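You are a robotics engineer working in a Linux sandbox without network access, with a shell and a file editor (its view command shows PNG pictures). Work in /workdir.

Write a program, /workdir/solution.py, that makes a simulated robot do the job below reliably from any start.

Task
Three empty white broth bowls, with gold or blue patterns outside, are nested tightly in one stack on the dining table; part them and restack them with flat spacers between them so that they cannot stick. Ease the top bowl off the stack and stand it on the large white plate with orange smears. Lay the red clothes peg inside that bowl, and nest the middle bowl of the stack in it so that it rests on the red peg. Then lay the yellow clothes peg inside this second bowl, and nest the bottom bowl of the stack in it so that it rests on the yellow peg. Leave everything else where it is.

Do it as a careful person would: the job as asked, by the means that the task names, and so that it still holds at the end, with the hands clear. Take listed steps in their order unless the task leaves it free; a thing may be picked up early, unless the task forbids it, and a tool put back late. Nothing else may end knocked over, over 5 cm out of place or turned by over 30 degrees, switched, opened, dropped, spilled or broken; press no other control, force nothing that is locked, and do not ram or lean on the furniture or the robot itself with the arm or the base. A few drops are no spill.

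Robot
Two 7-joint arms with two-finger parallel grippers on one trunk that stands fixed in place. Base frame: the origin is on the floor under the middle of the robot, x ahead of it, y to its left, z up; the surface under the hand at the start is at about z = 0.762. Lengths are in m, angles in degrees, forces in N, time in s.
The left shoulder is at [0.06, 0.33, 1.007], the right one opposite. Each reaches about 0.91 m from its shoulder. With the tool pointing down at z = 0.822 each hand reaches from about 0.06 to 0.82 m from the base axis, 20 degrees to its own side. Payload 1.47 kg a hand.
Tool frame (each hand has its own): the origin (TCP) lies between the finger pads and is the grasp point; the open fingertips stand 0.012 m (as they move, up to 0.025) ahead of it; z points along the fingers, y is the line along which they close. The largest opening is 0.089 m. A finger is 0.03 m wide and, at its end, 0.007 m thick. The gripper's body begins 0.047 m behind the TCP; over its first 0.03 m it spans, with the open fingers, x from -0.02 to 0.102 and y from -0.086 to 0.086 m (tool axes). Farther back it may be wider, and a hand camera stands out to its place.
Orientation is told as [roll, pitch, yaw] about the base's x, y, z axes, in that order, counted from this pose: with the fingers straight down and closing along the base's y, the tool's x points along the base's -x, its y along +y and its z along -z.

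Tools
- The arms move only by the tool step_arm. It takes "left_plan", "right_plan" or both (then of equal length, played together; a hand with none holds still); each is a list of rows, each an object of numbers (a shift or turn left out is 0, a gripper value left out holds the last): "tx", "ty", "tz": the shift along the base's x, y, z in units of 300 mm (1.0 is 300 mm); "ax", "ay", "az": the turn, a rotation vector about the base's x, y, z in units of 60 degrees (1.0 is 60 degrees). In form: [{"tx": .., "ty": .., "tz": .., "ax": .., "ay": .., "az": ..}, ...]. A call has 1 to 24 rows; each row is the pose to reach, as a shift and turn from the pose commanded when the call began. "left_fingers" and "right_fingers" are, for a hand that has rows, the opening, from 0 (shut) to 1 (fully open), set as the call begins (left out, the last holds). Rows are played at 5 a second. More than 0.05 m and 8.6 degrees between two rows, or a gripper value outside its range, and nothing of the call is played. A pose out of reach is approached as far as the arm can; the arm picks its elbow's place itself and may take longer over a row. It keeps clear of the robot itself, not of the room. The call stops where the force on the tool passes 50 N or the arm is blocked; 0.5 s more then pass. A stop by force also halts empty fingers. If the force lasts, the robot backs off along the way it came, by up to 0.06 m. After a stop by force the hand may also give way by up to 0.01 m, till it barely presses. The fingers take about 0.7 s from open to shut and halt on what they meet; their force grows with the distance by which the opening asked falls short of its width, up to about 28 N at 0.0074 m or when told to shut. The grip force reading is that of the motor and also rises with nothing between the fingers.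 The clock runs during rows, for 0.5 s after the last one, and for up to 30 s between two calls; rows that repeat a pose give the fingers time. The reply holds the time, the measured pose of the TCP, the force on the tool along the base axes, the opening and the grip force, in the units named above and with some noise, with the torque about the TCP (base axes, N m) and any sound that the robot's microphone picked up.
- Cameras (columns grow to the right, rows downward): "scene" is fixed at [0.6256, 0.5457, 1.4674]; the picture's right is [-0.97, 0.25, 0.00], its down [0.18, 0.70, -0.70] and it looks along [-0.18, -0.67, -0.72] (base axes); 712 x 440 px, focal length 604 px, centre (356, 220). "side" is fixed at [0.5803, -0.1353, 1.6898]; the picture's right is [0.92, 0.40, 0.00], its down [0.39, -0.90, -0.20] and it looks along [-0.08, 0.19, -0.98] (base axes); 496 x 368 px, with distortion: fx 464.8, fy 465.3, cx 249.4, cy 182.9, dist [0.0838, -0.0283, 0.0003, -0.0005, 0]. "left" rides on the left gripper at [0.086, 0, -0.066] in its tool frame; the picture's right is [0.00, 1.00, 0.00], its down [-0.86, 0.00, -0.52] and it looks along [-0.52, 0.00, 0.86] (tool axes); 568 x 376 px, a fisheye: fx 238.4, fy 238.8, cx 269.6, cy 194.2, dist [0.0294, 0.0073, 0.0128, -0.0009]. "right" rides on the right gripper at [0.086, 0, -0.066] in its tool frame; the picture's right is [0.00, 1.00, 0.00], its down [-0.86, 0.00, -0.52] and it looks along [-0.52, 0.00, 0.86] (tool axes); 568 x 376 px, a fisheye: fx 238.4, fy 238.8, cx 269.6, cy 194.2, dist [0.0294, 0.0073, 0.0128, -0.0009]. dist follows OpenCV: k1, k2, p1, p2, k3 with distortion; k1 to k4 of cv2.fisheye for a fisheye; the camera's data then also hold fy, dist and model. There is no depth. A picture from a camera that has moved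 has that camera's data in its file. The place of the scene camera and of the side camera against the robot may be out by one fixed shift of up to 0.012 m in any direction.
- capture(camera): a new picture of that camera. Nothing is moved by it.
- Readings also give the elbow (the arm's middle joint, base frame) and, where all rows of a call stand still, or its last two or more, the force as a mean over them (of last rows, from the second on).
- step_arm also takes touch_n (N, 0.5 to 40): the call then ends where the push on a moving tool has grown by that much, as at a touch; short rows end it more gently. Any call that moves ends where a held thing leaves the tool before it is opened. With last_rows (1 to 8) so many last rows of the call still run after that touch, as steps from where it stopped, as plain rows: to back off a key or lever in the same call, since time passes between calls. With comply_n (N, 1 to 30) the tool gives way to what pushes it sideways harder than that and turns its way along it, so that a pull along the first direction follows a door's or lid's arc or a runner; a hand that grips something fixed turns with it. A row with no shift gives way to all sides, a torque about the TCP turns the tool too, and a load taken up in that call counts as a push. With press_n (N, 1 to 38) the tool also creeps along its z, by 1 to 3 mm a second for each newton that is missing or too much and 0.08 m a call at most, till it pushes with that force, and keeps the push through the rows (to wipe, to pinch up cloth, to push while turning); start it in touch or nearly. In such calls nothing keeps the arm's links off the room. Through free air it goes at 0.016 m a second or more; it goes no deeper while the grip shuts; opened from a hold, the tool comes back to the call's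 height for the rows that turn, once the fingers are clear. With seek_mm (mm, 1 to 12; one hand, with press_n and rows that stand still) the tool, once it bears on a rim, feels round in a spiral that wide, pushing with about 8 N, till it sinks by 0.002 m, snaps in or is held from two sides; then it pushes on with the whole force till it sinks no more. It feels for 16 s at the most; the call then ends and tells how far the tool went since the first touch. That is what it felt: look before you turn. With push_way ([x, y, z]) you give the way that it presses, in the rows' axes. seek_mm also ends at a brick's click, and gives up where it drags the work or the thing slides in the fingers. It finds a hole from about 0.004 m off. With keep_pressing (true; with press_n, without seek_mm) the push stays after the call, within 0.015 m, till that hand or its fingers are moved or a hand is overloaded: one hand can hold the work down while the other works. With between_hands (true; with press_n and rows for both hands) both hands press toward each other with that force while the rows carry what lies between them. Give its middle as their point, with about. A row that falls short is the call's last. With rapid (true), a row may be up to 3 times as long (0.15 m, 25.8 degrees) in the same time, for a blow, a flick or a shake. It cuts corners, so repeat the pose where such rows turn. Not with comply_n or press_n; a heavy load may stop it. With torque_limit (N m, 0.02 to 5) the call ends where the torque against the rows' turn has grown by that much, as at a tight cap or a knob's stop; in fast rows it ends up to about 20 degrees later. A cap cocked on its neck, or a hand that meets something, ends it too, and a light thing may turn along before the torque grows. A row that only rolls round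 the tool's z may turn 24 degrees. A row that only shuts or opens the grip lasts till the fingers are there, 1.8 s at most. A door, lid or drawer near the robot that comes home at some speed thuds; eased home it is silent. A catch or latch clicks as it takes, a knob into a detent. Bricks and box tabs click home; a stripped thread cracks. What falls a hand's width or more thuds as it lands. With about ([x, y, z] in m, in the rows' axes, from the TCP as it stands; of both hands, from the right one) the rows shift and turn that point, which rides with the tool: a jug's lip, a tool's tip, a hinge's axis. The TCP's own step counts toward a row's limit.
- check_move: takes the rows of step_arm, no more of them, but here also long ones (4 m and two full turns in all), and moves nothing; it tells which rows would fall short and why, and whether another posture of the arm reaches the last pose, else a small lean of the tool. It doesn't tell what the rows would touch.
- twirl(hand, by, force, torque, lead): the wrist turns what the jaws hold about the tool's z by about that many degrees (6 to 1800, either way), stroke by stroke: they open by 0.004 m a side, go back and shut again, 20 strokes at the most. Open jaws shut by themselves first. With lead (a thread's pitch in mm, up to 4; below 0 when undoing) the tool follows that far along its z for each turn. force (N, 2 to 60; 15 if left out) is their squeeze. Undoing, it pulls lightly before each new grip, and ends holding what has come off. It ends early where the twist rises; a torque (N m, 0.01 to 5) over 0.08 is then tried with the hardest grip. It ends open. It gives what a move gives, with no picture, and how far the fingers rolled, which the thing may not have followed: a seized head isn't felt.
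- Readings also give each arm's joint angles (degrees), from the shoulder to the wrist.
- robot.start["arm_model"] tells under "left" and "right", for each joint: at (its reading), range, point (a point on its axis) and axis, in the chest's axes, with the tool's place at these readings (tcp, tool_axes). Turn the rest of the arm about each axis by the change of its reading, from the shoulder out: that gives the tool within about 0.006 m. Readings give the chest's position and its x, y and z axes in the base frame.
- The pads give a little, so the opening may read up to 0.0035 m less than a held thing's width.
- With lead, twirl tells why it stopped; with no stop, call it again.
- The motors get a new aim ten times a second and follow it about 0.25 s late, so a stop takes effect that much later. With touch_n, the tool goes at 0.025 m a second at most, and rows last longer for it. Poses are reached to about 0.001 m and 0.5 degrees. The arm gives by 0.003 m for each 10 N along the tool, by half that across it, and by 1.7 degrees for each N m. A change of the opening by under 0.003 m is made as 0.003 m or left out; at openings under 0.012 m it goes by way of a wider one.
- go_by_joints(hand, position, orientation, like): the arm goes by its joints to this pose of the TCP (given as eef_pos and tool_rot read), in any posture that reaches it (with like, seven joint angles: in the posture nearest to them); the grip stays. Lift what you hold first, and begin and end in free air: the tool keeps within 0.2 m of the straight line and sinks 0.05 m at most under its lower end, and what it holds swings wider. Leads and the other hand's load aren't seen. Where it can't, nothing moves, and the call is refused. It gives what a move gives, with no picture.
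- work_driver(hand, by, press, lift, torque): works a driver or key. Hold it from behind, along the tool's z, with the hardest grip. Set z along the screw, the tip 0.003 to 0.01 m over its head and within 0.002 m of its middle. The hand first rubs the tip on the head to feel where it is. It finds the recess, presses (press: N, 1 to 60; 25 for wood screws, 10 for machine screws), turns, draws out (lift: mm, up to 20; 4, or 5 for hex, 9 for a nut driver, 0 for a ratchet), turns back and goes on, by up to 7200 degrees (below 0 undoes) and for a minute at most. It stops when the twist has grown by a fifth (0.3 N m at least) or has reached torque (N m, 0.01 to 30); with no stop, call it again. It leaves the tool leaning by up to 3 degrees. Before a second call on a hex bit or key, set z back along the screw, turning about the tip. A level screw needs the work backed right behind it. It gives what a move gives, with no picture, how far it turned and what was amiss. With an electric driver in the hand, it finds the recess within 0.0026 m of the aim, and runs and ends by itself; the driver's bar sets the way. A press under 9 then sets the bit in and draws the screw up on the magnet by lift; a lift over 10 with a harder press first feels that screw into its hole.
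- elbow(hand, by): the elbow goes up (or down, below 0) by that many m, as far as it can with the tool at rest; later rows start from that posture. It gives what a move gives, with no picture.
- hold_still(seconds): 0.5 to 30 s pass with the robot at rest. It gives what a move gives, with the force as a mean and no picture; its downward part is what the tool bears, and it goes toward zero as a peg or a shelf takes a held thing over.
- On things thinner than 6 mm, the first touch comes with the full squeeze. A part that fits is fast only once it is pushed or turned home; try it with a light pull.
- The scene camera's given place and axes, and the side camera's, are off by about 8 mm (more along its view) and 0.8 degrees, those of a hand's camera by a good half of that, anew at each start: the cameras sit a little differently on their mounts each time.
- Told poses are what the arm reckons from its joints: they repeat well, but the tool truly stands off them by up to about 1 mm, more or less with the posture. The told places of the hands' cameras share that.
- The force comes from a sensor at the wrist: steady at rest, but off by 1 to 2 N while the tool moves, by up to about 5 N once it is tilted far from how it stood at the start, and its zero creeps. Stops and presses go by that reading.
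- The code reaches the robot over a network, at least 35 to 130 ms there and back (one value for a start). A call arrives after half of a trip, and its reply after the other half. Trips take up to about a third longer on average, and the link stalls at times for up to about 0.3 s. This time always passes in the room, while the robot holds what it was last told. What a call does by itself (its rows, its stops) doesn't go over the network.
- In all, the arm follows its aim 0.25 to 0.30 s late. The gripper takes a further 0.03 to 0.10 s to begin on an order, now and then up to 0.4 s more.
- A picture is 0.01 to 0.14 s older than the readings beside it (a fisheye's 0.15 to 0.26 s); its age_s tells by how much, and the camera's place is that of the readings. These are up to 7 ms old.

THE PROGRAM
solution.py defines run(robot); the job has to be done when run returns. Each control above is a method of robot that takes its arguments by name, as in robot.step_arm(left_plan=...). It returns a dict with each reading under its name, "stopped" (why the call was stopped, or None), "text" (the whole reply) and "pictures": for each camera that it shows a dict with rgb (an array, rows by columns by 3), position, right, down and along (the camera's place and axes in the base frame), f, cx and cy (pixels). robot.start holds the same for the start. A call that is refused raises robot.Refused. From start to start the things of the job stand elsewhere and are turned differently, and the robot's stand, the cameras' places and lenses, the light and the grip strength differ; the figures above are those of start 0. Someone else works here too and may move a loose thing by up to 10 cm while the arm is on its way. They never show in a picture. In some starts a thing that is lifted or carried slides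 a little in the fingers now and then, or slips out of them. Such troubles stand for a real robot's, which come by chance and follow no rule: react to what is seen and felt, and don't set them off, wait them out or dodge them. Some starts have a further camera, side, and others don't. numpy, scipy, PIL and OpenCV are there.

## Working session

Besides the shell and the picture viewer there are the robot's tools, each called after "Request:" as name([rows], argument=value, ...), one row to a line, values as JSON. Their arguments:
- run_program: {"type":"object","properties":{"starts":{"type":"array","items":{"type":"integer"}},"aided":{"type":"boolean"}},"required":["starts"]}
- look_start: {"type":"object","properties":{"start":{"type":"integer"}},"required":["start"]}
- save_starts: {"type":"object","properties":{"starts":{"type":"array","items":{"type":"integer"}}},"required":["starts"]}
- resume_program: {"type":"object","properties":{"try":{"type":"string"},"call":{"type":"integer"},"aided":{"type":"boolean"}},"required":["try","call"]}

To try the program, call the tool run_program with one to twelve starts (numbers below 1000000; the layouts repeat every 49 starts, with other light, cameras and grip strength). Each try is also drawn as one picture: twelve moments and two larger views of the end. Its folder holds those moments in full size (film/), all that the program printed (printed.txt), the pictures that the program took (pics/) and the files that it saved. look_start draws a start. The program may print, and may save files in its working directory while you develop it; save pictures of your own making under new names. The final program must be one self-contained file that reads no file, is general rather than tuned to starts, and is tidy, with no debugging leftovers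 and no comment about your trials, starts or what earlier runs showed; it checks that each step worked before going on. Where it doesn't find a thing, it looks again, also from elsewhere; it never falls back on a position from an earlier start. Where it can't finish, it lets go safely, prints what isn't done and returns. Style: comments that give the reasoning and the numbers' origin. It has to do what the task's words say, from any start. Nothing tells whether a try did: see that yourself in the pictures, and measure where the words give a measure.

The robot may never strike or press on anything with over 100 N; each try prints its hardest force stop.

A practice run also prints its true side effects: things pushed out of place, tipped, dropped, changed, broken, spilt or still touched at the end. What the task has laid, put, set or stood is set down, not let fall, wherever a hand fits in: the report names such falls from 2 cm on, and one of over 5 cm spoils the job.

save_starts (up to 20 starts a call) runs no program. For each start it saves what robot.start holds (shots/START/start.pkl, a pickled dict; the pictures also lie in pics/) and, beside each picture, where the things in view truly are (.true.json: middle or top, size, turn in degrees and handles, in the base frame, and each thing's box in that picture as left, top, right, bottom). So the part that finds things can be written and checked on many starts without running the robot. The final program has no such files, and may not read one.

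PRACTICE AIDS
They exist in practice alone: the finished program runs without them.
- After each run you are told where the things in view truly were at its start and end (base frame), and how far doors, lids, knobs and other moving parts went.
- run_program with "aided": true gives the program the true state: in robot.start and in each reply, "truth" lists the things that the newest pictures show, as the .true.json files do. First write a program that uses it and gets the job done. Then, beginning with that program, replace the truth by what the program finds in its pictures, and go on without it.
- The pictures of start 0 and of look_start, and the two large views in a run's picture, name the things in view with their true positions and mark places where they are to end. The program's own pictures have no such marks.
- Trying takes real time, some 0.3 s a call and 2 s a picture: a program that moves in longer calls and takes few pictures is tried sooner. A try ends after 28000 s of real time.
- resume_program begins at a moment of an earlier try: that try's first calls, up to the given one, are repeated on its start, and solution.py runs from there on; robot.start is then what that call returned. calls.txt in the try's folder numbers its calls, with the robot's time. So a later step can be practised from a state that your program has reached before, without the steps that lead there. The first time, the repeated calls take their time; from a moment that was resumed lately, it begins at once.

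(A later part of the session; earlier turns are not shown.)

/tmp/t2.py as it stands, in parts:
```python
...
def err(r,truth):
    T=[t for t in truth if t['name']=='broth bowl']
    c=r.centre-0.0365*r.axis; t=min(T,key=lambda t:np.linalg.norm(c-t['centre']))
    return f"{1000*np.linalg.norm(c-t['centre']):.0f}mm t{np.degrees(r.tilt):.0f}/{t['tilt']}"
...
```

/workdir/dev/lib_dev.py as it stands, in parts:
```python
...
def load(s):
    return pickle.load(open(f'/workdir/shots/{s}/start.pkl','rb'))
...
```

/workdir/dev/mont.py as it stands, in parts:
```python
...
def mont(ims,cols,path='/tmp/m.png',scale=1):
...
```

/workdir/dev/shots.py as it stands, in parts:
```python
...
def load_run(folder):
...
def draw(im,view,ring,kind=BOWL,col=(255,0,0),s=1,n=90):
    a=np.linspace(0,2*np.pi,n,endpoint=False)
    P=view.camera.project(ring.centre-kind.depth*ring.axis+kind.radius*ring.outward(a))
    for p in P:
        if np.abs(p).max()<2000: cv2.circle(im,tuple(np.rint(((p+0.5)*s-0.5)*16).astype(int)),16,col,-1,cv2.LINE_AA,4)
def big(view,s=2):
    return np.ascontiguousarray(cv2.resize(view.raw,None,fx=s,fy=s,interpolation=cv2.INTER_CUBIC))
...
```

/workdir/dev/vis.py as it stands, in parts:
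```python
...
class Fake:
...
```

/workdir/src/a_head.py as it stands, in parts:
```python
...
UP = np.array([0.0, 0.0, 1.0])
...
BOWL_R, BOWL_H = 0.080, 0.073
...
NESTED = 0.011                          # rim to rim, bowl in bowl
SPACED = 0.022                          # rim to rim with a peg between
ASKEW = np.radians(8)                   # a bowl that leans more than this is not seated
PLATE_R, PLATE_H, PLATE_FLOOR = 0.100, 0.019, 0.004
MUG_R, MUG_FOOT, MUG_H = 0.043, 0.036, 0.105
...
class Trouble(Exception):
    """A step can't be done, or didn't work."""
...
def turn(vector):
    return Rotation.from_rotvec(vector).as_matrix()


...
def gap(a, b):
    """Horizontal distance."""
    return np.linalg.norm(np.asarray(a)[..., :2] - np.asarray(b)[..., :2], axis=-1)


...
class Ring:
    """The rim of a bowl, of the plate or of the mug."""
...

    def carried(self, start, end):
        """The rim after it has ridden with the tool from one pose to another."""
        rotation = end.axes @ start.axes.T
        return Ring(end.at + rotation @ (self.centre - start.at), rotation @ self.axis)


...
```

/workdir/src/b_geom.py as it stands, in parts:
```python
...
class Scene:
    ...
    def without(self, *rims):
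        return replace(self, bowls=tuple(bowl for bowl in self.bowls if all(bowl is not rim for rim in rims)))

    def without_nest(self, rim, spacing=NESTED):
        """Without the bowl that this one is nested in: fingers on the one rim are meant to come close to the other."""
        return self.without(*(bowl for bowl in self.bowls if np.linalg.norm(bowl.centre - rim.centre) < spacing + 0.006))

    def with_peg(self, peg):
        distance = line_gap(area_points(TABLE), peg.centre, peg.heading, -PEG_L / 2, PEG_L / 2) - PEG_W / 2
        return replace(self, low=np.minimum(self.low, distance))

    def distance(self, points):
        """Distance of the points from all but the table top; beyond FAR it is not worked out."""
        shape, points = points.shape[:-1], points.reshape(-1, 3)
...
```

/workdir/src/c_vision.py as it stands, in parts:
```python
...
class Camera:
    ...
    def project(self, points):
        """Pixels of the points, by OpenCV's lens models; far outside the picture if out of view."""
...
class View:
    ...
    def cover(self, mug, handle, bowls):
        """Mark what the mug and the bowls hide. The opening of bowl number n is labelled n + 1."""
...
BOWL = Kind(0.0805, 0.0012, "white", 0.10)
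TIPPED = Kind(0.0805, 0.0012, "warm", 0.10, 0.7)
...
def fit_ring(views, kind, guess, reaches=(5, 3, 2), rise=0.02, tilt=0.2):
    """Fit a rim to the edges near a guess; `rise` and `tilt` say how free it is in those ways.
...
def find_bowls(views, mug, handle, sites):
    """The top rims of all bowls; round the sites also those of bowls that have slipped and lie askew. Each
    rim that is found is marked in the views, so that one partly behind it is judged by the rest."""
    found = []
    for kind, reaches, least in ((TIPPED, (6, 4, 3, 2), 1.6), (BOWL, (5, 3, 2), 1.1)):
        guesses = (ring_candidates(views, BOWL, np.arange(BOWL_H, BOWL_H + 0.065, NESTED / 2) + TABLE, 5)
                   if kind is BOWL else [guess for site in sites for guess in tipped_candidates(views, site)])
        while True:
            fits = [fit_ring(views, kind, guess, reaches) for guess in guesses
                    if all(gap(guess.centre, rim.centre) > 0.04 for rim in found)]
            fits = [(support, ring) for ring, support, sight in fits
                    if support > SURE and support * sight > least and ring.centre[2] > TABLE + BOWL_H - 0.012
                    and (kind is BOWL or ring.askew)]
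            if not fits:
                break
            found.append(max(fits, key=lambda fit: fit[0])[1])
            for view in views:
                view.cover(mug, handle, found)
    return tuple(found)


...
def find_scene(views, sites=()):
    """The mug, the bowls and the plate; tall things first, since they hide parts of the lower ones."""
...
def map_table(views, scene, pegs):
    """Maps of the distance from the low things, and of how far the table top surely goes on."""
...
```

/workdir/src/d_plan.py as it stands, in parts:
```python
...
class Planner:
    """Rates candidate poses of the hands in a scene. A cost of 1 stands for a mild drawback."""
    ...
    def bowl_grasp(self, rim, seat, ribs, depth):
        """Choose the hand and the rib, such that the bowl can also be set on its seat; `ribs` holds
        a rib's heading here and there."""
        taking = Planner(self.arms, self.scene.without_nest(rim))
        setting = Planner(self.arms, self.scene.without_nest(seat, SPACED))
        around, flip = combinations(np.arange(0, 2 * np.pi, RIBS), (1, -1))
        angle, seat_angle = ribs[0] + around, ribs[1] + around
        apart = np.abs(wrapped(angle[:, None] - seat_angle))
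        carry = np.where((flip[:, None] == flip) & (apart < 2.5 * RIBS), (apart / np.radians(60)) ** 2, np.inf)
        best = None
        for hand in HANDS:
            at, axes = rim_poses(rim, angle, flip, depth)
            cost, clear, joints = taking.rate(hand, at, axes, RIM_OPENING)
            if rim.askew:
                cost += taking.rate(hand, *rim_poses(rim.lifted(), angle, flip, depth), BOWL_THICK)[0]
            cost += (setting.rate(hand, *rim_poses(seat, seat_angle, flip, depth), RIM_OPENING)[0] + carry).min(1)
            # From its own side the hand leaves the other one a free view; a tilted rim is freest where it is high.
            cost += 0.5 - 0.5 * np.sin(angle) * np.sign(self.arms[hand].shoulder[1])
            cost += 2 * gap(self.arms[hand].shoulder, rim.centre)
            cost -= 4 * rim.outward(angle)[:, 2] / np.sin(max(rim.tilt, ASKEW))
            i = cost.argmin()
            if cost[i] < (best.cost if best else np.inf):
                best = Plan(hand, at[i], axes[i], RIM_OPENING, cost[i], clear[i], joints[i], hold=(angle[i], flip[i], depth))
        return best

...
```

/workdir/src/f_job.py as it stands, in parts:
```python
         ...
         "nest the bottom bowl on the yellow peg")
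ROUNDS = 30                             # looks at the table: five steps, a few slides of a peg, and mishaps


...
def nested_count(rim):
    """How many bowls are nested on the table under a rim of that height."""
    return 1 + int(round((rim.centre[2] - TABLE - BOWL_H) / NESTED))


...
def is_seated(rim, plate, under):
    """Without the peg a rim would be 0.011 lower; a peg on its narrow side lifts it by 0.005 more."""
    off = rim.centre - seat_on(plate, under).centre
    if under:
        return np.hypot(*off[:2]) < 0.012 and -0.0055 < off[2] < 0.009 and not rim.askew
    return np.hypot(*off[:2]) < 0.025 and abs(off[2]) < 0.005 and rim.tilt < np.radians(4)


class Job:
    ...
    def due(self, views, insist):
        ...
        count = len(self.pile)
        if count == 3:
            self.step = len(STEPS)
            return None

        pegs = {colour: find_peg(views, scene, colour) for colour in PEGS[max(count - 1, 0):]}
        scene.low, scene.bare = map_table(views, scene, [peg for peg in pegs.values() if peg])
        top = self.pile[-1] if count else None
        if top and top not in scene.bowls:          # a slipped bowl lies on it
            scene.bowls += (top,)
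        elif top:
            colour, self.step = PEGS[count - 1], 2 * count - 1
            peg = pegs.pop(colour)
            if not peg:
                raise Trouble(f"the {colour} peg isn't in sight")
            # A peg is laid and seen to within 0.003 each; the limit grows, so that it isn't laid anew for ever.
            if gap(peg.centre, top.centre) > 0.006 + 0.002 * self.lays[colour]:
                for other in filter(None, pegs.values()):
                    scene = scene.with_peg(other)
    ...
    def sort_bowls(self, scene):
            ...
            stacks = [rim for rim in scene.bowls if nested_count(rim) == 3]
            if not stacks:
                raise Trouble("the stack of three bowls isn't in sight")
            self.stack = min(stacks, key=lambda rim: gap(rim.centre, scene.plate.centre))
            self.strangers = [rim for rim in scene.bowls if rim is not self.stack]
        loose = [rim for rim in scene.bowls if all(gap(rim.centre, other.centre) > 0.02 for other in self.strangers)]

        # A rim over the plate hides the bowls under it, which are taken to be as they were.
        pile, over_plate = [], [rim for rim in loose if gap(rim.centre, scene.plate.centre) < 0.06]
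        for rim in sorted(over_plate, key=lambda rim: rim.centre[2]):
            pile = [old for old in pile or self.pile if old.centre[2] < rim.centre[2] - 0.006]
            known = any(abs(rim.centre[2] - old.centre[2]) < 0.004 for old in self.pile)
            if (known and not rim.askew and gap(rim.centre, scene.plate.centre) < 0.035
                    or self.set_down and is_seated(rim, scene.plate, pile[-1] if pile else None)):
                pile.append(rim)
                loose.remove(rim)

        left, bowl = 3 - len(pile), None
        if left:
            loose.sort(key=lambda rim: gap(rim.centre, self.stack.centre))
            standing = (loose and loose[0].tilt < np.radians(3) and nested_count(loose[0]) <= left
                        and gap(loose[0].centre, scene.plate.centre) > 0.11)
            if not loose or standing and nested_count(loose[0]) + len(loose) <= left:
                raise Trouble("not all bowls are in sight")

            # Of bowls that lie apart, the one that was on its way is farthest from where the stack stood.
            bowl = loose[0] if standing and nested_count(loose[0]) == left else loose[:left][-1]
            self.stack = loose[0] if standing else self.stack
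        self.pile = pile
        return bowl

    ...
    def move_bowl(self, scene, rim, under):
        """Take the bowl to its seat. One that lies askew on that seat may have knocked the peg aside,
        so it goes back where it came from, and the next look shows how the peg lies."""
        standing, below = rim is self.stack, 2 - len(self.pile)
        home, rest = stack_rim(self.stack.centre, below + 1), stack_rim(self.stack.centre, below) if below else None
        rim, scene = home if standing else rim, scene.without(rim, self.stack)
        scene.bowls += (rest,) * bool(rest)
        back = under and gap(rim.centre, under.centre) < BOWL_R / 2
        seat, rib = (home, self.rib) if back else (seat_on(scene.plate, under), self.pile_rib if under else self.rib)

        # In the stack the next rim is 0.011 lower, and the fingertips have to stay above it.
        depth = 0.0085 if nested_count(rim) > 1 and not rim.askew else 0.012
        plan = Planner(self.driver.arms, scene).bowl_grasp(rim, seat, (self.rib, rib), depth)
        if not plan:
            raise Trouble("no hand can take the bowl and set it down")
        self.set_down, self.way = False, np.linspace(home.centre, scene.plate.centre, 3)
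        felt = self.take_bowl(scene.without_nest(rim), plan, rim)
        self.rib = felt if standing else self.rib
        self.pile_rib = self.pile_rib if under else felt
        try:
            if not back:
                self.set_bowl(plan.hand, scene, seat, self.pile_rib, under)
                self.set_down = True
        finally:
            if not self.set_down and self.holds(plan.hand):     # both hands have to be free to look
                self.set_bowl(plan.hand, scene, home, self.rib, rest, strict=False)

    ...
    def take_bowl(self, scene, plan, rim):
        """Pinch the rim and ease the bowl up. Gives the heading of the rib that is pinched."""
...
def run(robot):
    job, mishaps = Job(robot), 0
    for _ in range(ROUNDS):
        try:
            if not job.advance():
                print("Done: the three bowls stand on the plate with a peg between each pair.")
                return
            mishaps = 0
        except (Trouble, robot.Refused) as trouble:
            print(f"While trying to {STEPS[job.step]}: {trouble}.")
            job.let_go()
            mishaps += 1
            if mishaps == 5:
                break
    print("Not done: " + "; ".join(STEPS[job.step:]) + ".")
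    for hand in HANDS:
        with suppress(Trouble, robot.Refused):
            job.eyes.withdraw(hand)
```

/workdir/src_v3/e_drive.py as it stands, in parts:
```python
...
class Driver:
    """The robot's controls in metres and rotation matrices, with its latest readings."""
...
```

```bash
cd /workdir && echo === 24;  sed 's/ P\[.*L\[/ L[/; s/ M\[.*//' runs/021_start24/log.txt | grep -v -E "^ +(red|yellow)|overhang|touch" | cut -c1-230 | awk '/DROPPED/{n++} {a[NR]=$0; if(/DROPPED/) last=NR} END{for(i=last;i<last+22;i++) print a[i]}'; echo === 30;  sed 's/ P\[.*L\[/ L[/; s/ M\[.*//' runs/021_start30/log.txt | grep -v -E "^ +(red|yellow)|overhang" | cut -c1-230 | tail -75
```

```text
=== 24
  69 DROPPED share 0.81 B[610,58,807]t9y-92 B[590,-119,810]t0y-90 B[590,-119,798]t0y-90 L[610,105,771]
  69 TROUBLE dropped on purpose | B[610,58,807]t9y-92 B[590,-119,810]t0y-90 B[590,-119,798]t0y-90 L[610,105,771]
  96 SCENE #9+6 e[-0.4,-0.1,-1.2]t0.3/0 e[-3.1,0.7,-2.6]t6.5/9 plate e[-0.4,0.3,0.5]t0.0/0 mug [750,225] 278 | B[610,58,807]t9y-92 B[590,-119,810]t0y-90 B[590,-119,798]t0y-90 L[610,105,771]
  96 MOVE BOWL step 0
       plan r c-1.7 cl20 lean14 w27 at[561,-2,865] 234.0 -1 0.0085
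 116   fit #15 e[6.8,-1.7,-1.6]t6.4/9 s0.48 v0.67
 117   fit #16 e[-4.1,1.9,-0.3]t6.7/9 s0.62 v1.00
 120   fit #17 e[-1.3,2.5,-0.4]t6.4/9 s0.19 v0.64
 122   fit #18 e[-4.5,2.2,-1.5]t6.6/9 s0.51 v0.89
 122 TROUBLE the bowl is no longer where it was seen | B[610,58,807]t9y-92 B[590,-119,810]t0y-90 B[590,-119,798]t0y-90 L[610,105,771]
 150 SCENE #19+6 e[-0.4,0.2,-1.0]t0.2/0 e[-2.9,0.6,-2.5]t7.1/9 plate e[-0.2,0.5,0.5]t0.0/0 mug [749,225] 278 | B[610,58,807]t9y-92 B[590,-119,810]t0y-90 B[590,-119,798]t0y-90 L[610,105,771]
 150 MOVE BOWL step 0
       plan r c-1.9 cl20 lean13 w27 at[561,-1,865] 234.0 1 0.0085
 170   fit #25 e[1.2,0.6,-1.3]t7.2/9 s0.52 v0.69
 173   fit #26 e[-1.6,0.3,-1.7]t7.1/9 s0.38 v0.67
 175   fit #27 e[-4.4,2.5,-1.1]t7.3/9 s0.54 v0.89
 175 TROUBLE the bowl is no longer where it was seen | B[610,58,807]t9y-92 B[590,-119,810]t0y-90 B[590,-119,798]t0y-90 L[610,105,771]
 203 SCENE #28+6 e[-0.4,0.1,-1.2]t0.3/0 e[-2.8,0.6,-2.2]t6.0/9 plate e[-0.3,0.3,0.5]t0.0/0 mug [750,224] 278 | B[610,58,807]t9y-92 B[590,-119,810]t0y-90 B[590,-119,798]t0y-90 L[610,105,771]
 203 MOVE BOWL step 0
       plan r c0.6 cl24 lean17 w27 at[531,39,861] 198.0 -1 0.0085
 223   fit #34 e[2.2,-2.5,-0.5]t6.0/9 s0.45 v0.67
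 226   fit #35 e[2.1,-2.2,-0.4]t6.0/9 s0.39 v0.62
=== 30
 268   touch 1.1 F [ 1.3 -1.   1.8] w 0.0477
 271   shut 0.0141 [0.3 0.  1.9]
 271   taken w 0.0141 B[611,104,802]t0y-122 B[590,-121,810]t1y-90 B[590,-121,798]t0y-90 L[610,105,771]
       to r c4.8 cl24 lean44 w24 at[468,-54,790]
 280   carried z 0.8951 w 0.0141 B[611,104,802]t0y-122 B[590,-121,810]t1y-90 B[590,-121,798]t0y-90 L[610,105,771]
 286   touch 3.6 F [-1.3  1.6  0.2] w 0.0141
 316 SCENE #33+6 e[-1.7,-0.8,-1.6]t1.1/1 e[-1.5,0.7,-1.1]t0.9/0 plate e[-1.3,0.8,0.5]t0.0/0 mug [749,224] 279 | B[611,104,802]t0y-122 B[590,-121,810]t1y-90 B[590,-121,798]t0y-90 L[610,105,771]
 316 MOVE PEG step 1
       pinch l c0.4 cl17 lean16 w36 at[470,-68,790] h288 l16 a0
 340   touch 0.3 F [-0.3 -0.1  0. ] w 0.0359
 342   shut 0.0141 [0.1 0.1 0.5]
 342   taken w 0.0141 B[611,104,802]t0y-122 B[590,-121,810]t1y-90 B[590,-121,798]t0y-90 L[610,105,771]
       to l c0.3 cl17 lean12 w24 at[610,105,808]
 347   carried z 0.8859 w 0.0141 B[611,104,802]t0y-122 B[590,-121,810]t1y-90 B[590,-121,798]t0y-90 L[610,105,771]
 349   fit #40 e[0.5,1.8,-0.4]t0.7/0 s0.85 v1.68
 355   touch 4.0 F [ 0.2  0.1 -0.2] w 0.0141
 382 SCENE #41+6 e[-1.6,-0.9,-1.7]t1.1/1 e[-1.2,1.2,-1.1]t0.9/0 plate e[-1.2,0.7,0.5]t0.0/0 mug [749,225] 279 | B[611,103,802]t0y-122 B[590,-121,810]t1y-90 B[590,-121,798]t0y-90 L[610,105,771]
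 382 MOVE BOWL step 2
       plan r c1.1 cl24 lean20 w27 at[589,-203,861] -90.0 1 0.0085
 399   fit #47 e[-1.9,-0.3,-0.5]t0.4/1 s0.80 v0.71
 403   fit #48 e[-1.5,-0.6,-0.1]t0.6/1 s0.83 v0.69
 406   shut 0.0076 [-0.2  0.1 -0.2]
 409   taken w 0.0076 F [ 0.3 -0.8 -2.3] rib -90.0
 410   fit #49 e[-1.6,0.7,0.8]t0.2/1 s0.94 v0.61
 420   shut 0.0 [ 0.  -0.2  0. ]
 420 DROPPED share 0.90 B[611,103,802]t0y-122 B[610,99,824]t1y-85 B[588,-121,798]t0y-88 L[610,105,771]
 420 TROUBLE dropped on purpose | B[611,103,802]t0y-122 B[610,99,824]t1y-85 B[588,-121,798]t0y-88 L[610,105,771]
 446 SCENE #50+6 e[-1.6,0.0,-1.0]t0.5/0 e[-1.8,1.3,-1.1]t1.1/1 plate e[-1.2,0.8,0.5]t0.0/0 mug [749,225] 279 | B[611,103,802]t0y-122 B[610,99,824]t1y-85 B[588,-121,798]t0y-88 L[610,105,771]
 446 MOVE BOWL step 2
       plan r c1.5 cl17 lean19 w27 at[560,35,876] 234.0 -1 0.0085
 466   fit #56 e[4.8,-0.0,0.9]t1.3/1 s0.69 v0.64
 469   fit #57 e[1.4,1.3,1.9]t1.2/1 s0.71 v0.64
 472   shut 0.0057 [ 0.3 -0.2 -0.1]
 475   fit #58 e[7.9,0.0,0.8]t1.3/2 s0.66 v0.64
 480   shut 0.0071 [ 0.1 -0.3  0.2]
 484   taken w 0.0071 F [ 0.4 -0.3 -2.1] rib 244.0
 485   fit #59 e[2.8,0.8,-0.4]t0.1/1 s0.98 v0.57
       to r c0.5 cl24 lean19 w27 at[538,-188,859]
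 491   carried z 0.937 w 0.0053 B[613,106,802]t0y-124 B[584,-123,883]t4y-100 B[588,-121,798]t0y-88 L[610,105,771]
 492   fit #60 e[-19.9,-25.1,16.7]t7.1/4 s0.75 v0.48
 492   fit #60 e[1.9,-1.0,0.5]t3.5/4 s0.91 v0.58
 496   fit #61 e[1.5,0.0,0.3]t0.2/1 s0.90 v0.58
 499   ! right [537,-186,871] [ 0.9  0.1 -0.6] stopped in row 1 (right hand): the force on the tool changed by as much as was asked; the commanded  [] B[613,106,802]t0y-124 B[586,-121,819]t1y-100 B[587,-121,799]t1y-88 L[610,105,77
 499 TROUBLE the right hand didn't get where it was sent (stopped in row 1 (right hand): the force on the tool changed by as much as was asked; the commanded pose now lies on the row's line, as far along as the tool got) | B[613,1
 500   ! right [537,-186,870] [ 1.2 -0.5 -0.7] stopped in row 3 (right hand): the force on the tool changed by as much as was asked; the commanded  [] B[613,106,802]t0y-124 B[586,-121,819]t1y-100 B[587,-121,799]t0y-89 L[610,105,77
 528 SCENE #62+6 e[-1.0,-0.6,-1.8]t1.4/1 e[-1.4,0.5,-1.2]t0.7/0 plate e[-1.2,0.8,0.5]t0.0/0 mug [749,224] 279 | B[613,106,802]t0y-124 B[586,-121,819]t1y-101 B[587,-122,798]t0y-89 L[610,105,771]
 528 MOVE BOWL step 2
       plan l c1.8 cl14 lean19 w27 at[508,-96,871] 162.0 1 0.0085
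 549   fit #68 e[2.8,1.5,-0.7]t1.2/1 s0.74 v0.69
 552   fit #69 e[3.0,1.5,-0.0]t1.1/1 s0.95 v0.64
 556   shut 0.0032 [ 0.4  0.1 -0.1]
 559   fit #70 e[3.2,2.2,0.4]t1.4/2 s0.66 v0.72
 564   shut 0.0 [0.4 0.2 0.1]
 565 TROUBLE the fingers didn't shut on one rim | B[613,106,802]t0y-124 B[588,-133,810]t1y-106 B[588,-133,798]t0y-106 L[610,105,771]
 590 SCENE #71+6 e[-1.8,-1.0,-1.7]t0.7/1 e[-1.3,0.6,-1.0]t0.8/0 plate e[-1.2,0.6,0.5]t0.0/0 mug [749,224] 279 | B[613,106,802]t0y-124 B[588,-133,810]t1y-106 B[588,-133,798]t0y-106 L[610,105,771]
 590 MOVE BOWL step 2
       plan l c1.4 cl24 lean20 w27 at[586,-52,861] 90.0 -1 0.0085
 610   fit #77 e[-1.6,-0.4,-0.8]t0.1/1 s0.93 v0.68
 613   fit #78 e[-1.6,-0.9,-0.5]t0.1/1 s0.91 v0.64
 616   shut 0.0032 [ 1.3 -0.4  0.4]
 618   fit #79 e[-1.6,-0.3,-0.8]t0.1/0 s0.93 v0.64
 623   shut 0.008 [ 1.3 -0.4  0. ]
 626   taken w 0.008 F [-0.3  0.  -2.9] rib 72.0
 627   fit #80 e[-0.6,1.2,-0.3]t0.2/1 s0.98 v0.59
       to l c0.1 cl20 lean20 w27 at[660,173,874]
 632   ! left [630,34,941] [-0.2 -0.2 -0.2] stopped in row 8 (left hand): the held thing left the tool; the commanded pose is now the measured o [] B[615,121,802]t0y-119 B[592,-28,810]t11y-116 B[582,-86,817]t62y-132 L[610,105,771]
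 632 TROUBLE the load slipped out of the fingers | B[615,121,802]t0y-119 B[592,-28,810]t11y-116 B[582,-86,817]t62y-132 L[610,105,771]
 658 SCENE #81+6 e[-1.7,1.0,-1.8]t0.9/0 e[-1.9,0.2,-1.4]t10.0/11 plate e[-1.2,0.8,0.5]t0.0/0 mug [749,224] 279 | B[615,121,802]t0y-119 B[592,-28,810]t11y-116 B[582,-86,817]t62y-132 L[610,105,771]
 658 TROUBLE a bowl lies askew | B[615,121,802]t0y-119 B[592,-28,810]t11y-116 B[582,-86,817]t62y-132 L[610,105,771]
 685 SCENE #81+11 e[-1.8,0.5,-1.4]t10.3/11 e[-1.7,1.0,-1.5]t0.8/0 plate e[-1.2,0.9,0.5]t0.0/0 mug [749,225] 279 | B[615,121,802]t0y-119 B[592,-28,810]t11y-116 B[582,-86,817]t62y-132 L[610,105,771]
 685 MOVE BOWL step 2
       plan r c2.2 cl14 lean21 w27 at[607,-106,858] 288.0 1 0.012
 722   ! right [605,-116,920] [ 0.6 -0.5  1.3] stopped in row 5 (right hand): the force on the tool changed by as much as was asked; the commanded  [] B[615,121,802]t0y-119 B[592,-28,810]t11y-116 B[582,-86,817]t62y-132 L[610,105,7
 722 TROUBLE the right hand didn't get where it was sent (stopped in row 5 (right hand): the force on the tool changed by as much as was asked; the commanded pose now lies on the row's line, as far along as the tool got) | B[615,1
 727 END 1380s real B[615,121,802]t0y-119 B[592,-28,810]t11y-116 B[582,-86,817]t62y-132 L[610,105,771]
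```

```bash
cd /workdir && cat /tmp/t2.py; cat /tmp/t9.py; cat dev/vis.py dev/mont.py dev/build.py
```

```text
import sys,re; sys.path.insert(0,'/workdir/dev')
from shots import *
def tilted_candidates(views, places, count):
    step, reach = 0.005, 17
    low, high = np.r_[np.min(places,0)[:2]-0.07, TABLE+0.06], np.r_[np.max(places,0)[:2]+0.07, TABLE+0.16]
    points = np.stack(np.meshgrid(*(np.arange(a-reach*step, b+reach*step, step) for a,b in zip(low,high)), indexing='ij'),-1)
    size = np.subtract(points.shape[:3], 2*reach)
    fields=[]
    for view in views:
        values, visible = view.look(cv2.GaussianBlur(view.colours['white'],(0,0),1.0), points)
        slope=np.stack(np.gradient(values))
        fields.append(np.float32(visible*slope/np.maximum(np.linalg.norm(slope,axis=0),BOWL.fall/2)))
    fields=np.array(fields)
    middle=(low+high)/2; rays=unit([v.camera.at-middle for v in views])
    best=np.full(size,-np.inf,np.float32); axes=np.zeros((*size,3))
    for tilt in np.radians(np.arange(7,66,7)):
        for heading in np.linspace(0,2*np.pi,int(50*np.sin(tilt))+1,endpoint=False):
            ring=Ring(middle,np.cos(tilt)*UP+np.sin(tilt)*level(heading))
            w=np.float32(np.clip((rays@ring.axis-0.15)/0.45,0,1))
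            field=np.tensordot(w/(w.sum()+1),fields,1)
            score=np.zeros(size,np.float32)
            for out in ring.outward(np.linspace(0,2*np.pi,30,endpoint=False)):
                i,j,k=reach+np.rint(BOWL.radius/step*out).astype(int)
                part=field[:,i:i+size[0],j:j+size[1],k:k+size[2]]
                for c in range(3): score-=np.float32(out[c]/30)*part[c]
            m=score>best; axes[m]=ring.axis; best[m]=score[m]
    found=[]
    for _ in range(count):
        i,j,k=np.unravel_index(best.argmax(),size)
        found.append((best[i,j,k],Ring(low+step*np.array([i,j,k]),axes[i,j,k].copy())))
        best[max(i-3,0):i+4,max(j-3,0):j+4,max(k-3,0):k+4]=-np.inf
    return found
def err(r,truth):
    T=[t for t in truth if t['name']=='broth bowl']
    c=r.centre-0.0365*r.axis; t=min(T,key=lambda t:np.linalg.norm(c-t['centre']))
    return f"{1000*np.linalg.norm(c-t['centre']):.0f}mm t{np.degrees(r.tilt):.0f}/{t['tilt']}"
def cases():
    for run in sorted(glob.glob('/workdir/runs/020_*'))+['/workdir/runs/018_start47','/workdir/runs/019_start35']:
        seen=set()
        for l in open(run+'/log.txt'):
            m=re.search(r'SCENE #(\d+)\+6 ',l)
            if not m: continue
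            B=re.findall(r'B\[(-?\d+),(-?\d+),(-?\d+)\]t(\d+)',l.split('|')[1]); key=tuple(tuple(int(x)//8 for x in b) for b in B if int(b[3])>9)
            if key and key not in seen: seen.add(key); yield run,int(m.group(1)),B
if __name__=='__main__':
  for run,first,B in cases():
    D,view,n=load_run(run); views=[view(k) for k in range(first,first+6)]
    t0=view(0).truth; places=[t['centre'] for t in t0 if t['name']=='broth bowl'][:1]+[t['centre'] for t in t0 if t['name']=='plate'][:1]
    t=time.time(); C=tilted_candidates(views,np.array(places),5)
    print(run[-11:],first,[b[3] for b in B],f'{time.time()-t:.0f}s',' | '.join(f'{s:.2f} {err(r,views[-1].truth)}' for s,r in C),flush=True)
import sys,re; sys.path.insert(0,'/workdir/dev'); sys.path.insert(0,'/tmp')
import shots,vis
from shots import *
from t2 import cases,err
_f=vis.fit_ring; L=[]
def fit(views,kind,g,*a,**k):
    r=_f(views,kind,g,*a,**k)
    if kind is TIPPED: L.append(f"{g.score:.2f} s{r[1]:.2f} v{r[2]:.1f} {err(r[0],views[-1].truth)}")
    return r
vis.fit_ring=fit
part=int(sys.argv[1])
for i,(run,first,B) in enumerate(cases()):
    if i%2!=part: continue
    D,view,n=load_run(run); N=11 if f'#{first}+11' in open(run+'/log.txt').read() else 6
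    views=[view(k) for k in range(first,first+N)]; L.clear()
    t0=view(0).truth; places=[t['centre'] for t in t0 if t['name']=='broth bowl'][:1]+[t['centre'] for t in t0 if t['name']=='plate'][:1]
    t=time.time(); sc=find_scene(views,np.linspace(*places,3))
    bad=sorted({l for l in L if int(l.split()[3][:-2])>10},key=lambda l:-float(l.split()[1][1:]))[:2]
    print(run[-11:],first,N,[b[3] for b in B],f'{time.time()-t:.0f}s',[err(r,views[-1].truth) for r in sc.bowls],bool(sc.plate),'FALSE',bad,flush=True)
import sys,pickle,time,glob; sys.path.insert(0,'/workdir/dev')
from mont import mont
exec(''.join(open(f).read() for f in sorted(glob.glob('/workdir/src/[a-e]_*.py'))))
np.set_printoptions(precision=2,suppress=True,linewidth=200)
class Fake:
    def __init__(s,start): s.start=start
def cam_of(p): return Camera(p,np.array(p['position'],float),Rotation.from_matrix(np.array([p['right'],p['down'],p['along']]).T).as_matrix())
def robot_spheres(d):
    C,R=[],[]
    for h in HANDS:
        P=d.pose(h); c,r,_=hand_spheres(round(d.width(h),3)); C.append(P.at+c@P.axes.T); R.append(r)
        c,r=d.arms[h].spheres(d.joints(h)[None]); C.append(c[0]); R.append(r)
    return np.vstack(C),np.concatenate(R)
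def load_views(path,calib=True):
    D=pickle.load(open(path,'rb')); d=Driver(Fake(D['start'])); err={}
    for h in HANDS:
        V=[v for v in D['views'] if v['hand']==h]; d.now=V[0]['now']; P=d.pose(h); c=cam_of(V[0]['pic'])
        err[h]=mount_error(Camera(c.lens,P.axes.T@(c.at-P.at),P.axes.T@c.axes),[v['pic']['rgb'] for v in V],d.width(h)) if calib else np.zeros(6)
    views=[]
    for v in D['views']:
        d.now=v['now']; w=View(v['pic']['rgb'],cam_of(v['pic']).corrected(err[v['hand']]),robot_spheres(d)); w.tag=v['tag']; w.raw=cam_of(v['pic']); w.hand=v['hand']; w.truth=v['now'].get('truth'); views.append(w)
    return views,err,D
def tr(D,name):
    return [t for t in D['views'][-1]['now']['truth'] if t['name']==name]

def truths(D):
    S=np.array([*tr(D,'broth bowl')[0]['centre'][:2],0.857]); P=np.array([*tr(D,'plate')[0]['centre'][:2],0.781]); a=np.radians(tr(D,'plate')[0]['yaw']+90); M=P*[1,1,0]+turn(a*UP)@[0.1398,0.1191,0.867]
    return S,P,M,a
import sys,pickle,numpy as np,cv2
def mont(ims,cols,path='/tmp/m.png',scale=1):
    h=max(i.shape[0] for i in ims); w=max(i.shape[1] for i in ims); rows=-(-len(ims)//cols)
    M=np.zeros((rows*h,cols*w,3),np.uint8)
    for k,i in enumerate(ims):
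        if i.ndim==2: i=np.dstack([i]*3)
        M[k//cols*h:k//cols*h+i.shape[0],k%cols*w:k%cols*w+i.shape[1]]=np.clip(i,0,255)
    if scale!=1: M=cv2.resize(M,None,fx=scale,fy=scale,interpolation=cv2.INTER_AREA if scale<1 else cv2.INTER_CUBIC)
    cv2.imwrite(path,M[...,::-1])
import sys,glob
parts=sorted(glob.glob('/workdir/src/[a-z]_*.py'))
s=''.join(open(p).read() for p in parts)
for t in sys.argv[1:]: s+='\n\n'+open(f'/workdir/dev/{t}.py').read()
open('/workdir/solution.py','w').write(s)
compile(s,'solution.py','exec'); print(len(s.splitlines()),'lines')
```

```bash
cd /workdir && cat > /tmp/t10.py <<'E'
import sys; sys.path.insert(0,'/workdir/dev'); sys.path.insert(0,'/tmp')
from shots import *
from t2 import err
D,view,n=load_run('runs/021_start24')
for first in (9,19,28):
    views=[view(k) for k in range(first,first+6)]
    sc=find_scene(views); T=views[-1].truth
    g=max(sc.bowls,key=lambda r:r.tilt)
    for v in views: v.cover(sc.mug,sc.handle,[b for b in sc.bowls if b is not g])
    for kind in (BOWL,TIPPED):
        for reaches in ((5,3,2),(8,6,4,3,2)):
            r,s,v=fit_ring(views,kind,g,reaches); print(first,kind.colour,reaches,err(g,T),'->',err(r,T),round(s,2),round(v,2))
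    if first==9:
        r0=r; ims=[]
        for w in views[:2]+views[3:5]:
            im=big(w,3); draw(im,w,g,s=3); draw(im,w,r0,col=(0,200,0),s=3)
            c=(w.camera.project(g.centre)*3).astype(int); x,y=np.clip(c[0]-280,0,im.shape[1]-560),np.clip(c[1]-240,0,im.shape[0]-480)
            ims.append(im[y:y+480,x:x+560])
        mont(ims,2)
E
python /tmp/t10.py
```

```text
9 white (5, 3, 2) 4mm t6/9 -> 3mm t10/9 0.73 5.2
9 white (8, 6, 4, 3, 2) 4mm t6/9 -> 2mm t9/9 0.79 5.2
9 warm (5, 3, 2) 4mm t6/9 -> 3mm t8/9 0.78 4.08
9 warm (8, 6, 4, 3, 2) 4mm t6/9 -> 4mm t8/9 0.77 4.1
19 white (5, 3, 2) 4mm t7/9 -> 3mm t9/9 0.77 5.2
19 white (8, 6, 4, 3, 2) 4mm t7/9 -> 2mm t9/9 0.81 5.2
19 warm (5, 3, 2) 4mm t7/9 -> 2mm t8/9 0.85 4.08
19 warm (8, 6, 4, 3, 2) 4mm t7/9 -> 3mm t8/9 0.77 4.1
28 white (5, 3, 2) 4mm t6/9 -> 4mm t9/9 0.74 5.21
28 white (8, 6, 4, 3, 2) 4mm t6/9 -> 3mm t9/9 0.72 5.2
28 warm (5, 3, 2) 4mm t6/9 -> 2mm t8/9 0.86 4.09
28 warm (8, 6, 4, 3, 2) 4mm t6/9 -> 3mm t8/9 0.76 4.09
```

View /tmp/m.png

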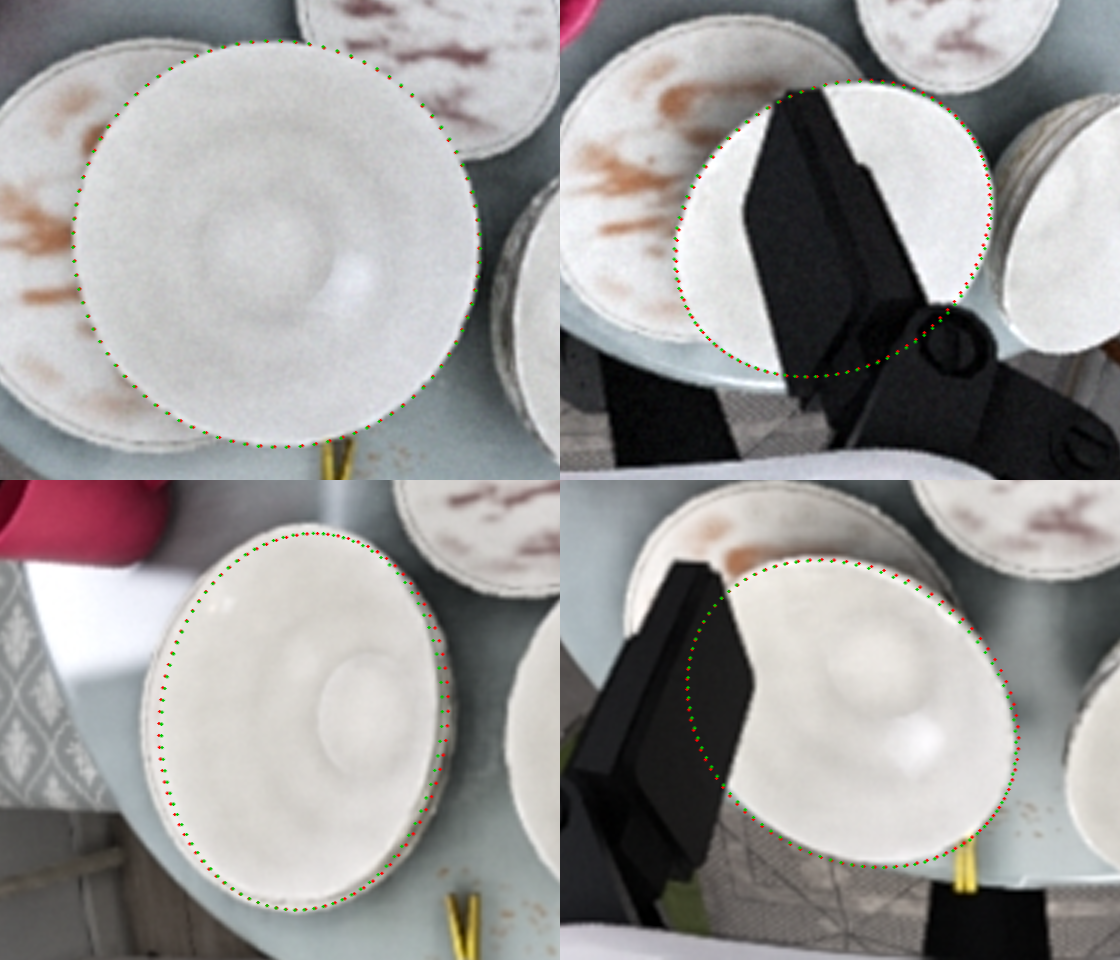

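```bash
cd /workdir && cp -r src src_v4 && python - <<'E'
import re
def sub(path,old,new):
    s=open(path).read(); assert s.count(old)==1,(path,old[:50],s.count(old)); open(path,'w').write(s.replace(old,new))
sub('src/a_head.py',"""ASKEW = np.radians(8)                   # a bowl that leans more than this is not seated
""","""LEVEL, ASKEW = np.radians([3, 8])       # tilts: what a fit can't tell from level, and what is no longer seated
OVERLAP = 0.12                          # of two bowls whose middles are nearer, one lies on the other
""")
sub('src/a_head.py','''    def carried(self, start, end):''','''    def rolled(self, load):
        """The rim of a bowl that has rolled toward another one, which has landed in it. That one's middle
        goes along by the arc of 0.073 that this one rolls on, and by that of the 0.032 between their middles."""
        way = (load.centre - self.centre) * [1, 1, 0] / (BOWL_H + 0.032)
        return Ring(self.centre + BOWL_H * way, turn(np.cross(UP, way)) @ UP)

    def carried(self, start, end):''')
sub('src/b_geom.py','''    def without_nest(self, rim, spacing=NESTED):
        """Without the bowl that this one is nested in: fingers on the one rim are meant to come close to the other."""
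        return self.without(*(bowl for bowl in self.bowls if np.linalg.norm(bowl.centre - rim.centre) < spacing + 0.006))
''','''    def without_nest(self, rim, spacing=NESTED):
        """Without the bowl that this one is nested in: fingers on the one rim are meant to come close to the other."""
        return self.without(*(bowl for bowl in self.bowls
                              if np.linalg.norm(bowl.centre - rim.centre) < spacing + 0.006))

    def around(self, rim):
        """What a hand that takes this rim has to avoid; a bowl under it may have tipped over unseen."""
        rolled = tuple(bowl.rolled(rim) for bowl in self.bowls if gap(bowl.centre, rim.centre) < OVERLAP)
        return replace(self, bowls=self.bowls + rolled).without_nest(rim)
''')
sub('src/d_plan.py',"taking = Planner(self.arms, self.scene.without_nest(rim))","taking = Planner(self.arms, self.scene.around(rim))")
sub('src/c_vision.py','''            fits = [(support, ring) for ring, support, sight in fits
''','''            # From a level guess a fit gets only part of the way to a rim that leans, so let it go on.
            fits += [fit_ring(views, kind, ring, (8, 6, 4, 3, 2)) for ring, support, _ in fits
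                     if kind is BOWL and support > 0.4 and ring.tilt > LEVEL]
            fits = [(support, ring) for ring, support, sight in fits
''')
sub('src/f_job.py','''        if top and top not in scene.bowls:          # a slipped bowl lies on it
            scene.bowls += (top,)
''','''        if top and gap(bowl.centre, top.centre) < OVERLAP:      # a slipped bowl hides the peg
            scene.bowls = (*scene.without(top).bowls, top)
''')
sub('src/f_job.py','''        pile, over_plate = [], [rim for rim in loose if gap(rim.centre, scene.plate.centre) < 0.06]
        for rim in sorted(over_plate, key=lambda rim: rim.centre[2]):
            pile = [old for old in pile or self.pile if old.centre[2] < rim.centre[2] - 0.006]
            known = any(abs(rim.centre[2] - old.centre[2]) < 0.004 for old in self.pile)
            if (known and not rim.askew and gap(rim.centre, scene.plate.centre) < 0.035
                    or self.set_down and is_seated(rim, scene.plate, pile[-1] if pile else None)):
                pile.append(rim)
                loose.remove(rim)

        left, bowl = 3 - len(pile), None
        if left:
            loose.sort(key=lambda rim: gap(rim.centre, self.stack.centre))
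            standing = (loose and loose[0].tilt < np.radians(3) and nested_count(loose[0]) <= left
                        and gap(loose[0].centre, scene.plate.centre) > 0.11)
            if not loose or standing and nested_count(loose[0]) + len(loose) <= left:
                raise Trouble("not all bowls are in sight")
''','''        pile, over_plate = [], [rim for rim in loose if gap(rim.centre, scene.plate.centre) < OVERLAP]
        for rim in sorted(over_plate, key=lambda rim: rim.centre[2]):
            hidden = [old for old in self.pile if old.centre[2] < rim.centre[2] - 0.006]
            known = any(abs(rim.centre[2] - old.centre[2]) < 0.004 for old in self.pile)
            if (known and not rim.askew and gap(rim.centre, scene.plate.centre) < 0.035
                    or self.set_down and is_seated(rim, scene.plate, hidden[-1] if hidden else None)):
                pile = [*hidden, rim]
                loose.remove(rim)
            pile = pile or hidden

        # A rim's height tells how many bowls there can be under it at most.
        left, bowl = 3 - len(pile), None
        if left:
            loose.sort(key=lambda rim: gap(rim.centre, self.stack.centre))
            if not loose or nested_count(loose[0]) + len(loose) <= left:
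                raise Trouble("not all bowls are in sight")
            standing = (loose[0].tilt < LEVEL and nested_count(loose[0]) <= left
                        and gap(loose[0].centre, scene.plate.centre) > OVERLAP)
''')
sub('src/f_job.py','''        back = under and gap(rim.centre, under.centre) < BOWL_R / 2
''','''        back = under and gap(rim.centre, under.centre) < OVERLAP and not is_seated(rim, scene.plate, under)
''')
sub('src/f_job.py',"felt = self.take_bowl(scene.without_nest(rim), plan, rim)","felt = self.take_bowl(scene.around(rim), plan, rim)")
sub('src/f_job.py','''ROUNDS = 30                             # looks at the table: five steps, a few slides of a peg, and mishaps
''','''ROUNDS = 40                             # looks at the table: five steps, a few slides of a peg, and mishaps
PATIENCE = 8                            # mishaps in a row after which the job is given up
''')
sub('src/f_job.py',"if mishaps == 5:","if mishaps == PATIENCE:")
E
grep -n "top not in\|covered" src/f_job.py; sed -n 84,125p src/f_job.py
```

```text
        if insist and any(rim.askew for rim in scene.bowls):
            raise Trouble("a bowl lies askew")
        bowl = self.sort_bowls(scene)
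        count = len(self.pile)
        if count == 3:
            self.step = len(STEPS)
            return None

        pegs = {colour: find_peg(views, scene, colour) for colour in PEGS[max(count - 1, 0):]}
        scene.low, scene.bare = map_table(views, scene, [peg for peg in pegs.values() if peg])
        top = self.pile[-1] if count else None
        if top and gap(bowl.centre, top.centre) < OVERLAP:      # a slipped bowl hides the peg
            scene.bowls = (*scene.without(top).bowls, top)
        elif top:
            colour, self.step = PEGS[count - 1], 2 * count - 1
            peg = pegs.pop(colour)
            if not peg:
                raise Trouble(f"the {colour} peg isn't in sight")
            # A peg is laid and seen to within 0.003 each; the limit grows, so that it isn't laid anew for ever.
            if gap(peg.centre, top.centre) > 0.006 + 0.002 * self.lays[colour]:
                for other in filter(None, pegs.values()):
                    scene = scene.with_peg(other)
                return lambda: self.move_peg(scene, colour, peg, top)
        self.step = 2 * count
        return lambda: self.move_bowl(scene, bowl, top)

    def sort_bowls(self, scene):
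        """Bring the pile and the stack up to date with the rims that are seen; gives the next bowl's rim."""
        if not self.stack:
            stacks = [rim for rim in scene.bowls if nested_count(rim) == 3]
            if not stacks:
                raise Trouble("the stack of three bowls isn't in sight")
            self.stack = min(stacks, key=lambda rim: gap(rim.centre, scene.plate.centre))
            self.strangers = [rim for rim in scene.bowls if rim is not self.stack]
        loose = [rim for rim in scene.bowls if all(gap(rim.centre, other.centre) > 0.02 for other in self.strangers)]

        # A rim over the plate hides the bowls under it, which are taken to be as they were.
        pile, over_plate = [], [rim for rim in loose if gap(rim.centre, scene.plate.centre) < OVERLAP]
        for rim in sorted(over_plate, key=lambda rim: rim.centre[2]):
            hidden = [old for old in self.pile if old.centre[2] < rim.centre[2] - 0.006]
            known = any(abs(rim.centre[2] - old.centre[2]) < 0.004 for old in self.pile)
            if (known and not rim.askew and gap(rim.centre, scene.plate.centre) < 0.035
```

```bash
cd /workdir && python - <<'E'
def sub(path,old,new):
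    s=open(path).read(); assert s.count(old)==1,(path,old[:50],s.count(old)); open(path,'w').write(s.replace(old,new))
sub('src/f_job.py','''        if top and gap(bowl.centre, top.centre) < OVERLAP:      # a slipped bowl hides the peg
''','''        if top and (top not in scene.bowls or gap(bowl.centre, top.centre) < OVERLAP):  # a slipped bowl lies on it
''')
E
cat > /tmp/t11.py <<'E'
import sys; sys.path.insert(0,'/workdir/dev'); sys.path.insert(0,'/tmp')
from shots import *
from t2 import err
for run,first,old in (('runs/021_start5',56,(0.610,0.105,0.839)),('runs/021_start9',45,(0.610,0.105,0.839)),('runs/021_start30',81,(0.588,-0.133,0.835)),('runs/021_start24',9,None)):
    D,view,n=load_run(run); N=11 if old else 6
    views=[view(k) for k in range(first,first+N)]
    sc=find_scene(views,np.linspace([0.59,-0.12,0],[0.61,0.105,0],3) if old else ()); T=views[-1].truth
    print(run,[err(r,T) for r in sc.bowls])
    if old:
        g=max(sc.bowls,key=lambda r:r.tilt); h=Ring(np.array(old)).rolled(g); print('   rolled',err(h,T))
        sc.bowls+=(Ring(np.array(old)),)
        sc.low,sc.bare=map_table(views,sc,[])
        d=Driver(Fake(D['start']))
        p=Planner(d.arms,sc).bowl_grasp(g,Ring(np.array([0.59,-0.12,0.846])),(-np.pi/2,-np.pi/2),0.012); print('  ',p.hand,p.cost,p.clearance,np.degrees(p.hold[0]),'axis',g.axis)
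E
python /tmp/t11.py
```

```text
runs/021_start5 ['2mm t14/13', '1mm t0/0']
   rolled 8mm t37/40
   right -2.5918967651681157 0.024000000000000007 -54.0 axis [-0.13  0.2   0.97]
runs/021_start9 ['2mm t16/16', '2mm t1/0']
   rolled 8mm t38/41
   right -2.4329315062385763 0.024000000000000007 234.0 axis [0.1  0.26 0.96]
runs/021_start30 ['2mm t10/11', '2mm t1/0']
   rolled 7mm t57/62
   left 3.580079848762243 0.015770689157584592 126.0 axis [-0.17 -0.04  0.98]
runs/021_start24 ['1mm t0/0', '2mm t9/9']
```

```bash
cd /workdir && python dev/build.py dbg drop
```

```text
1912 lines
```

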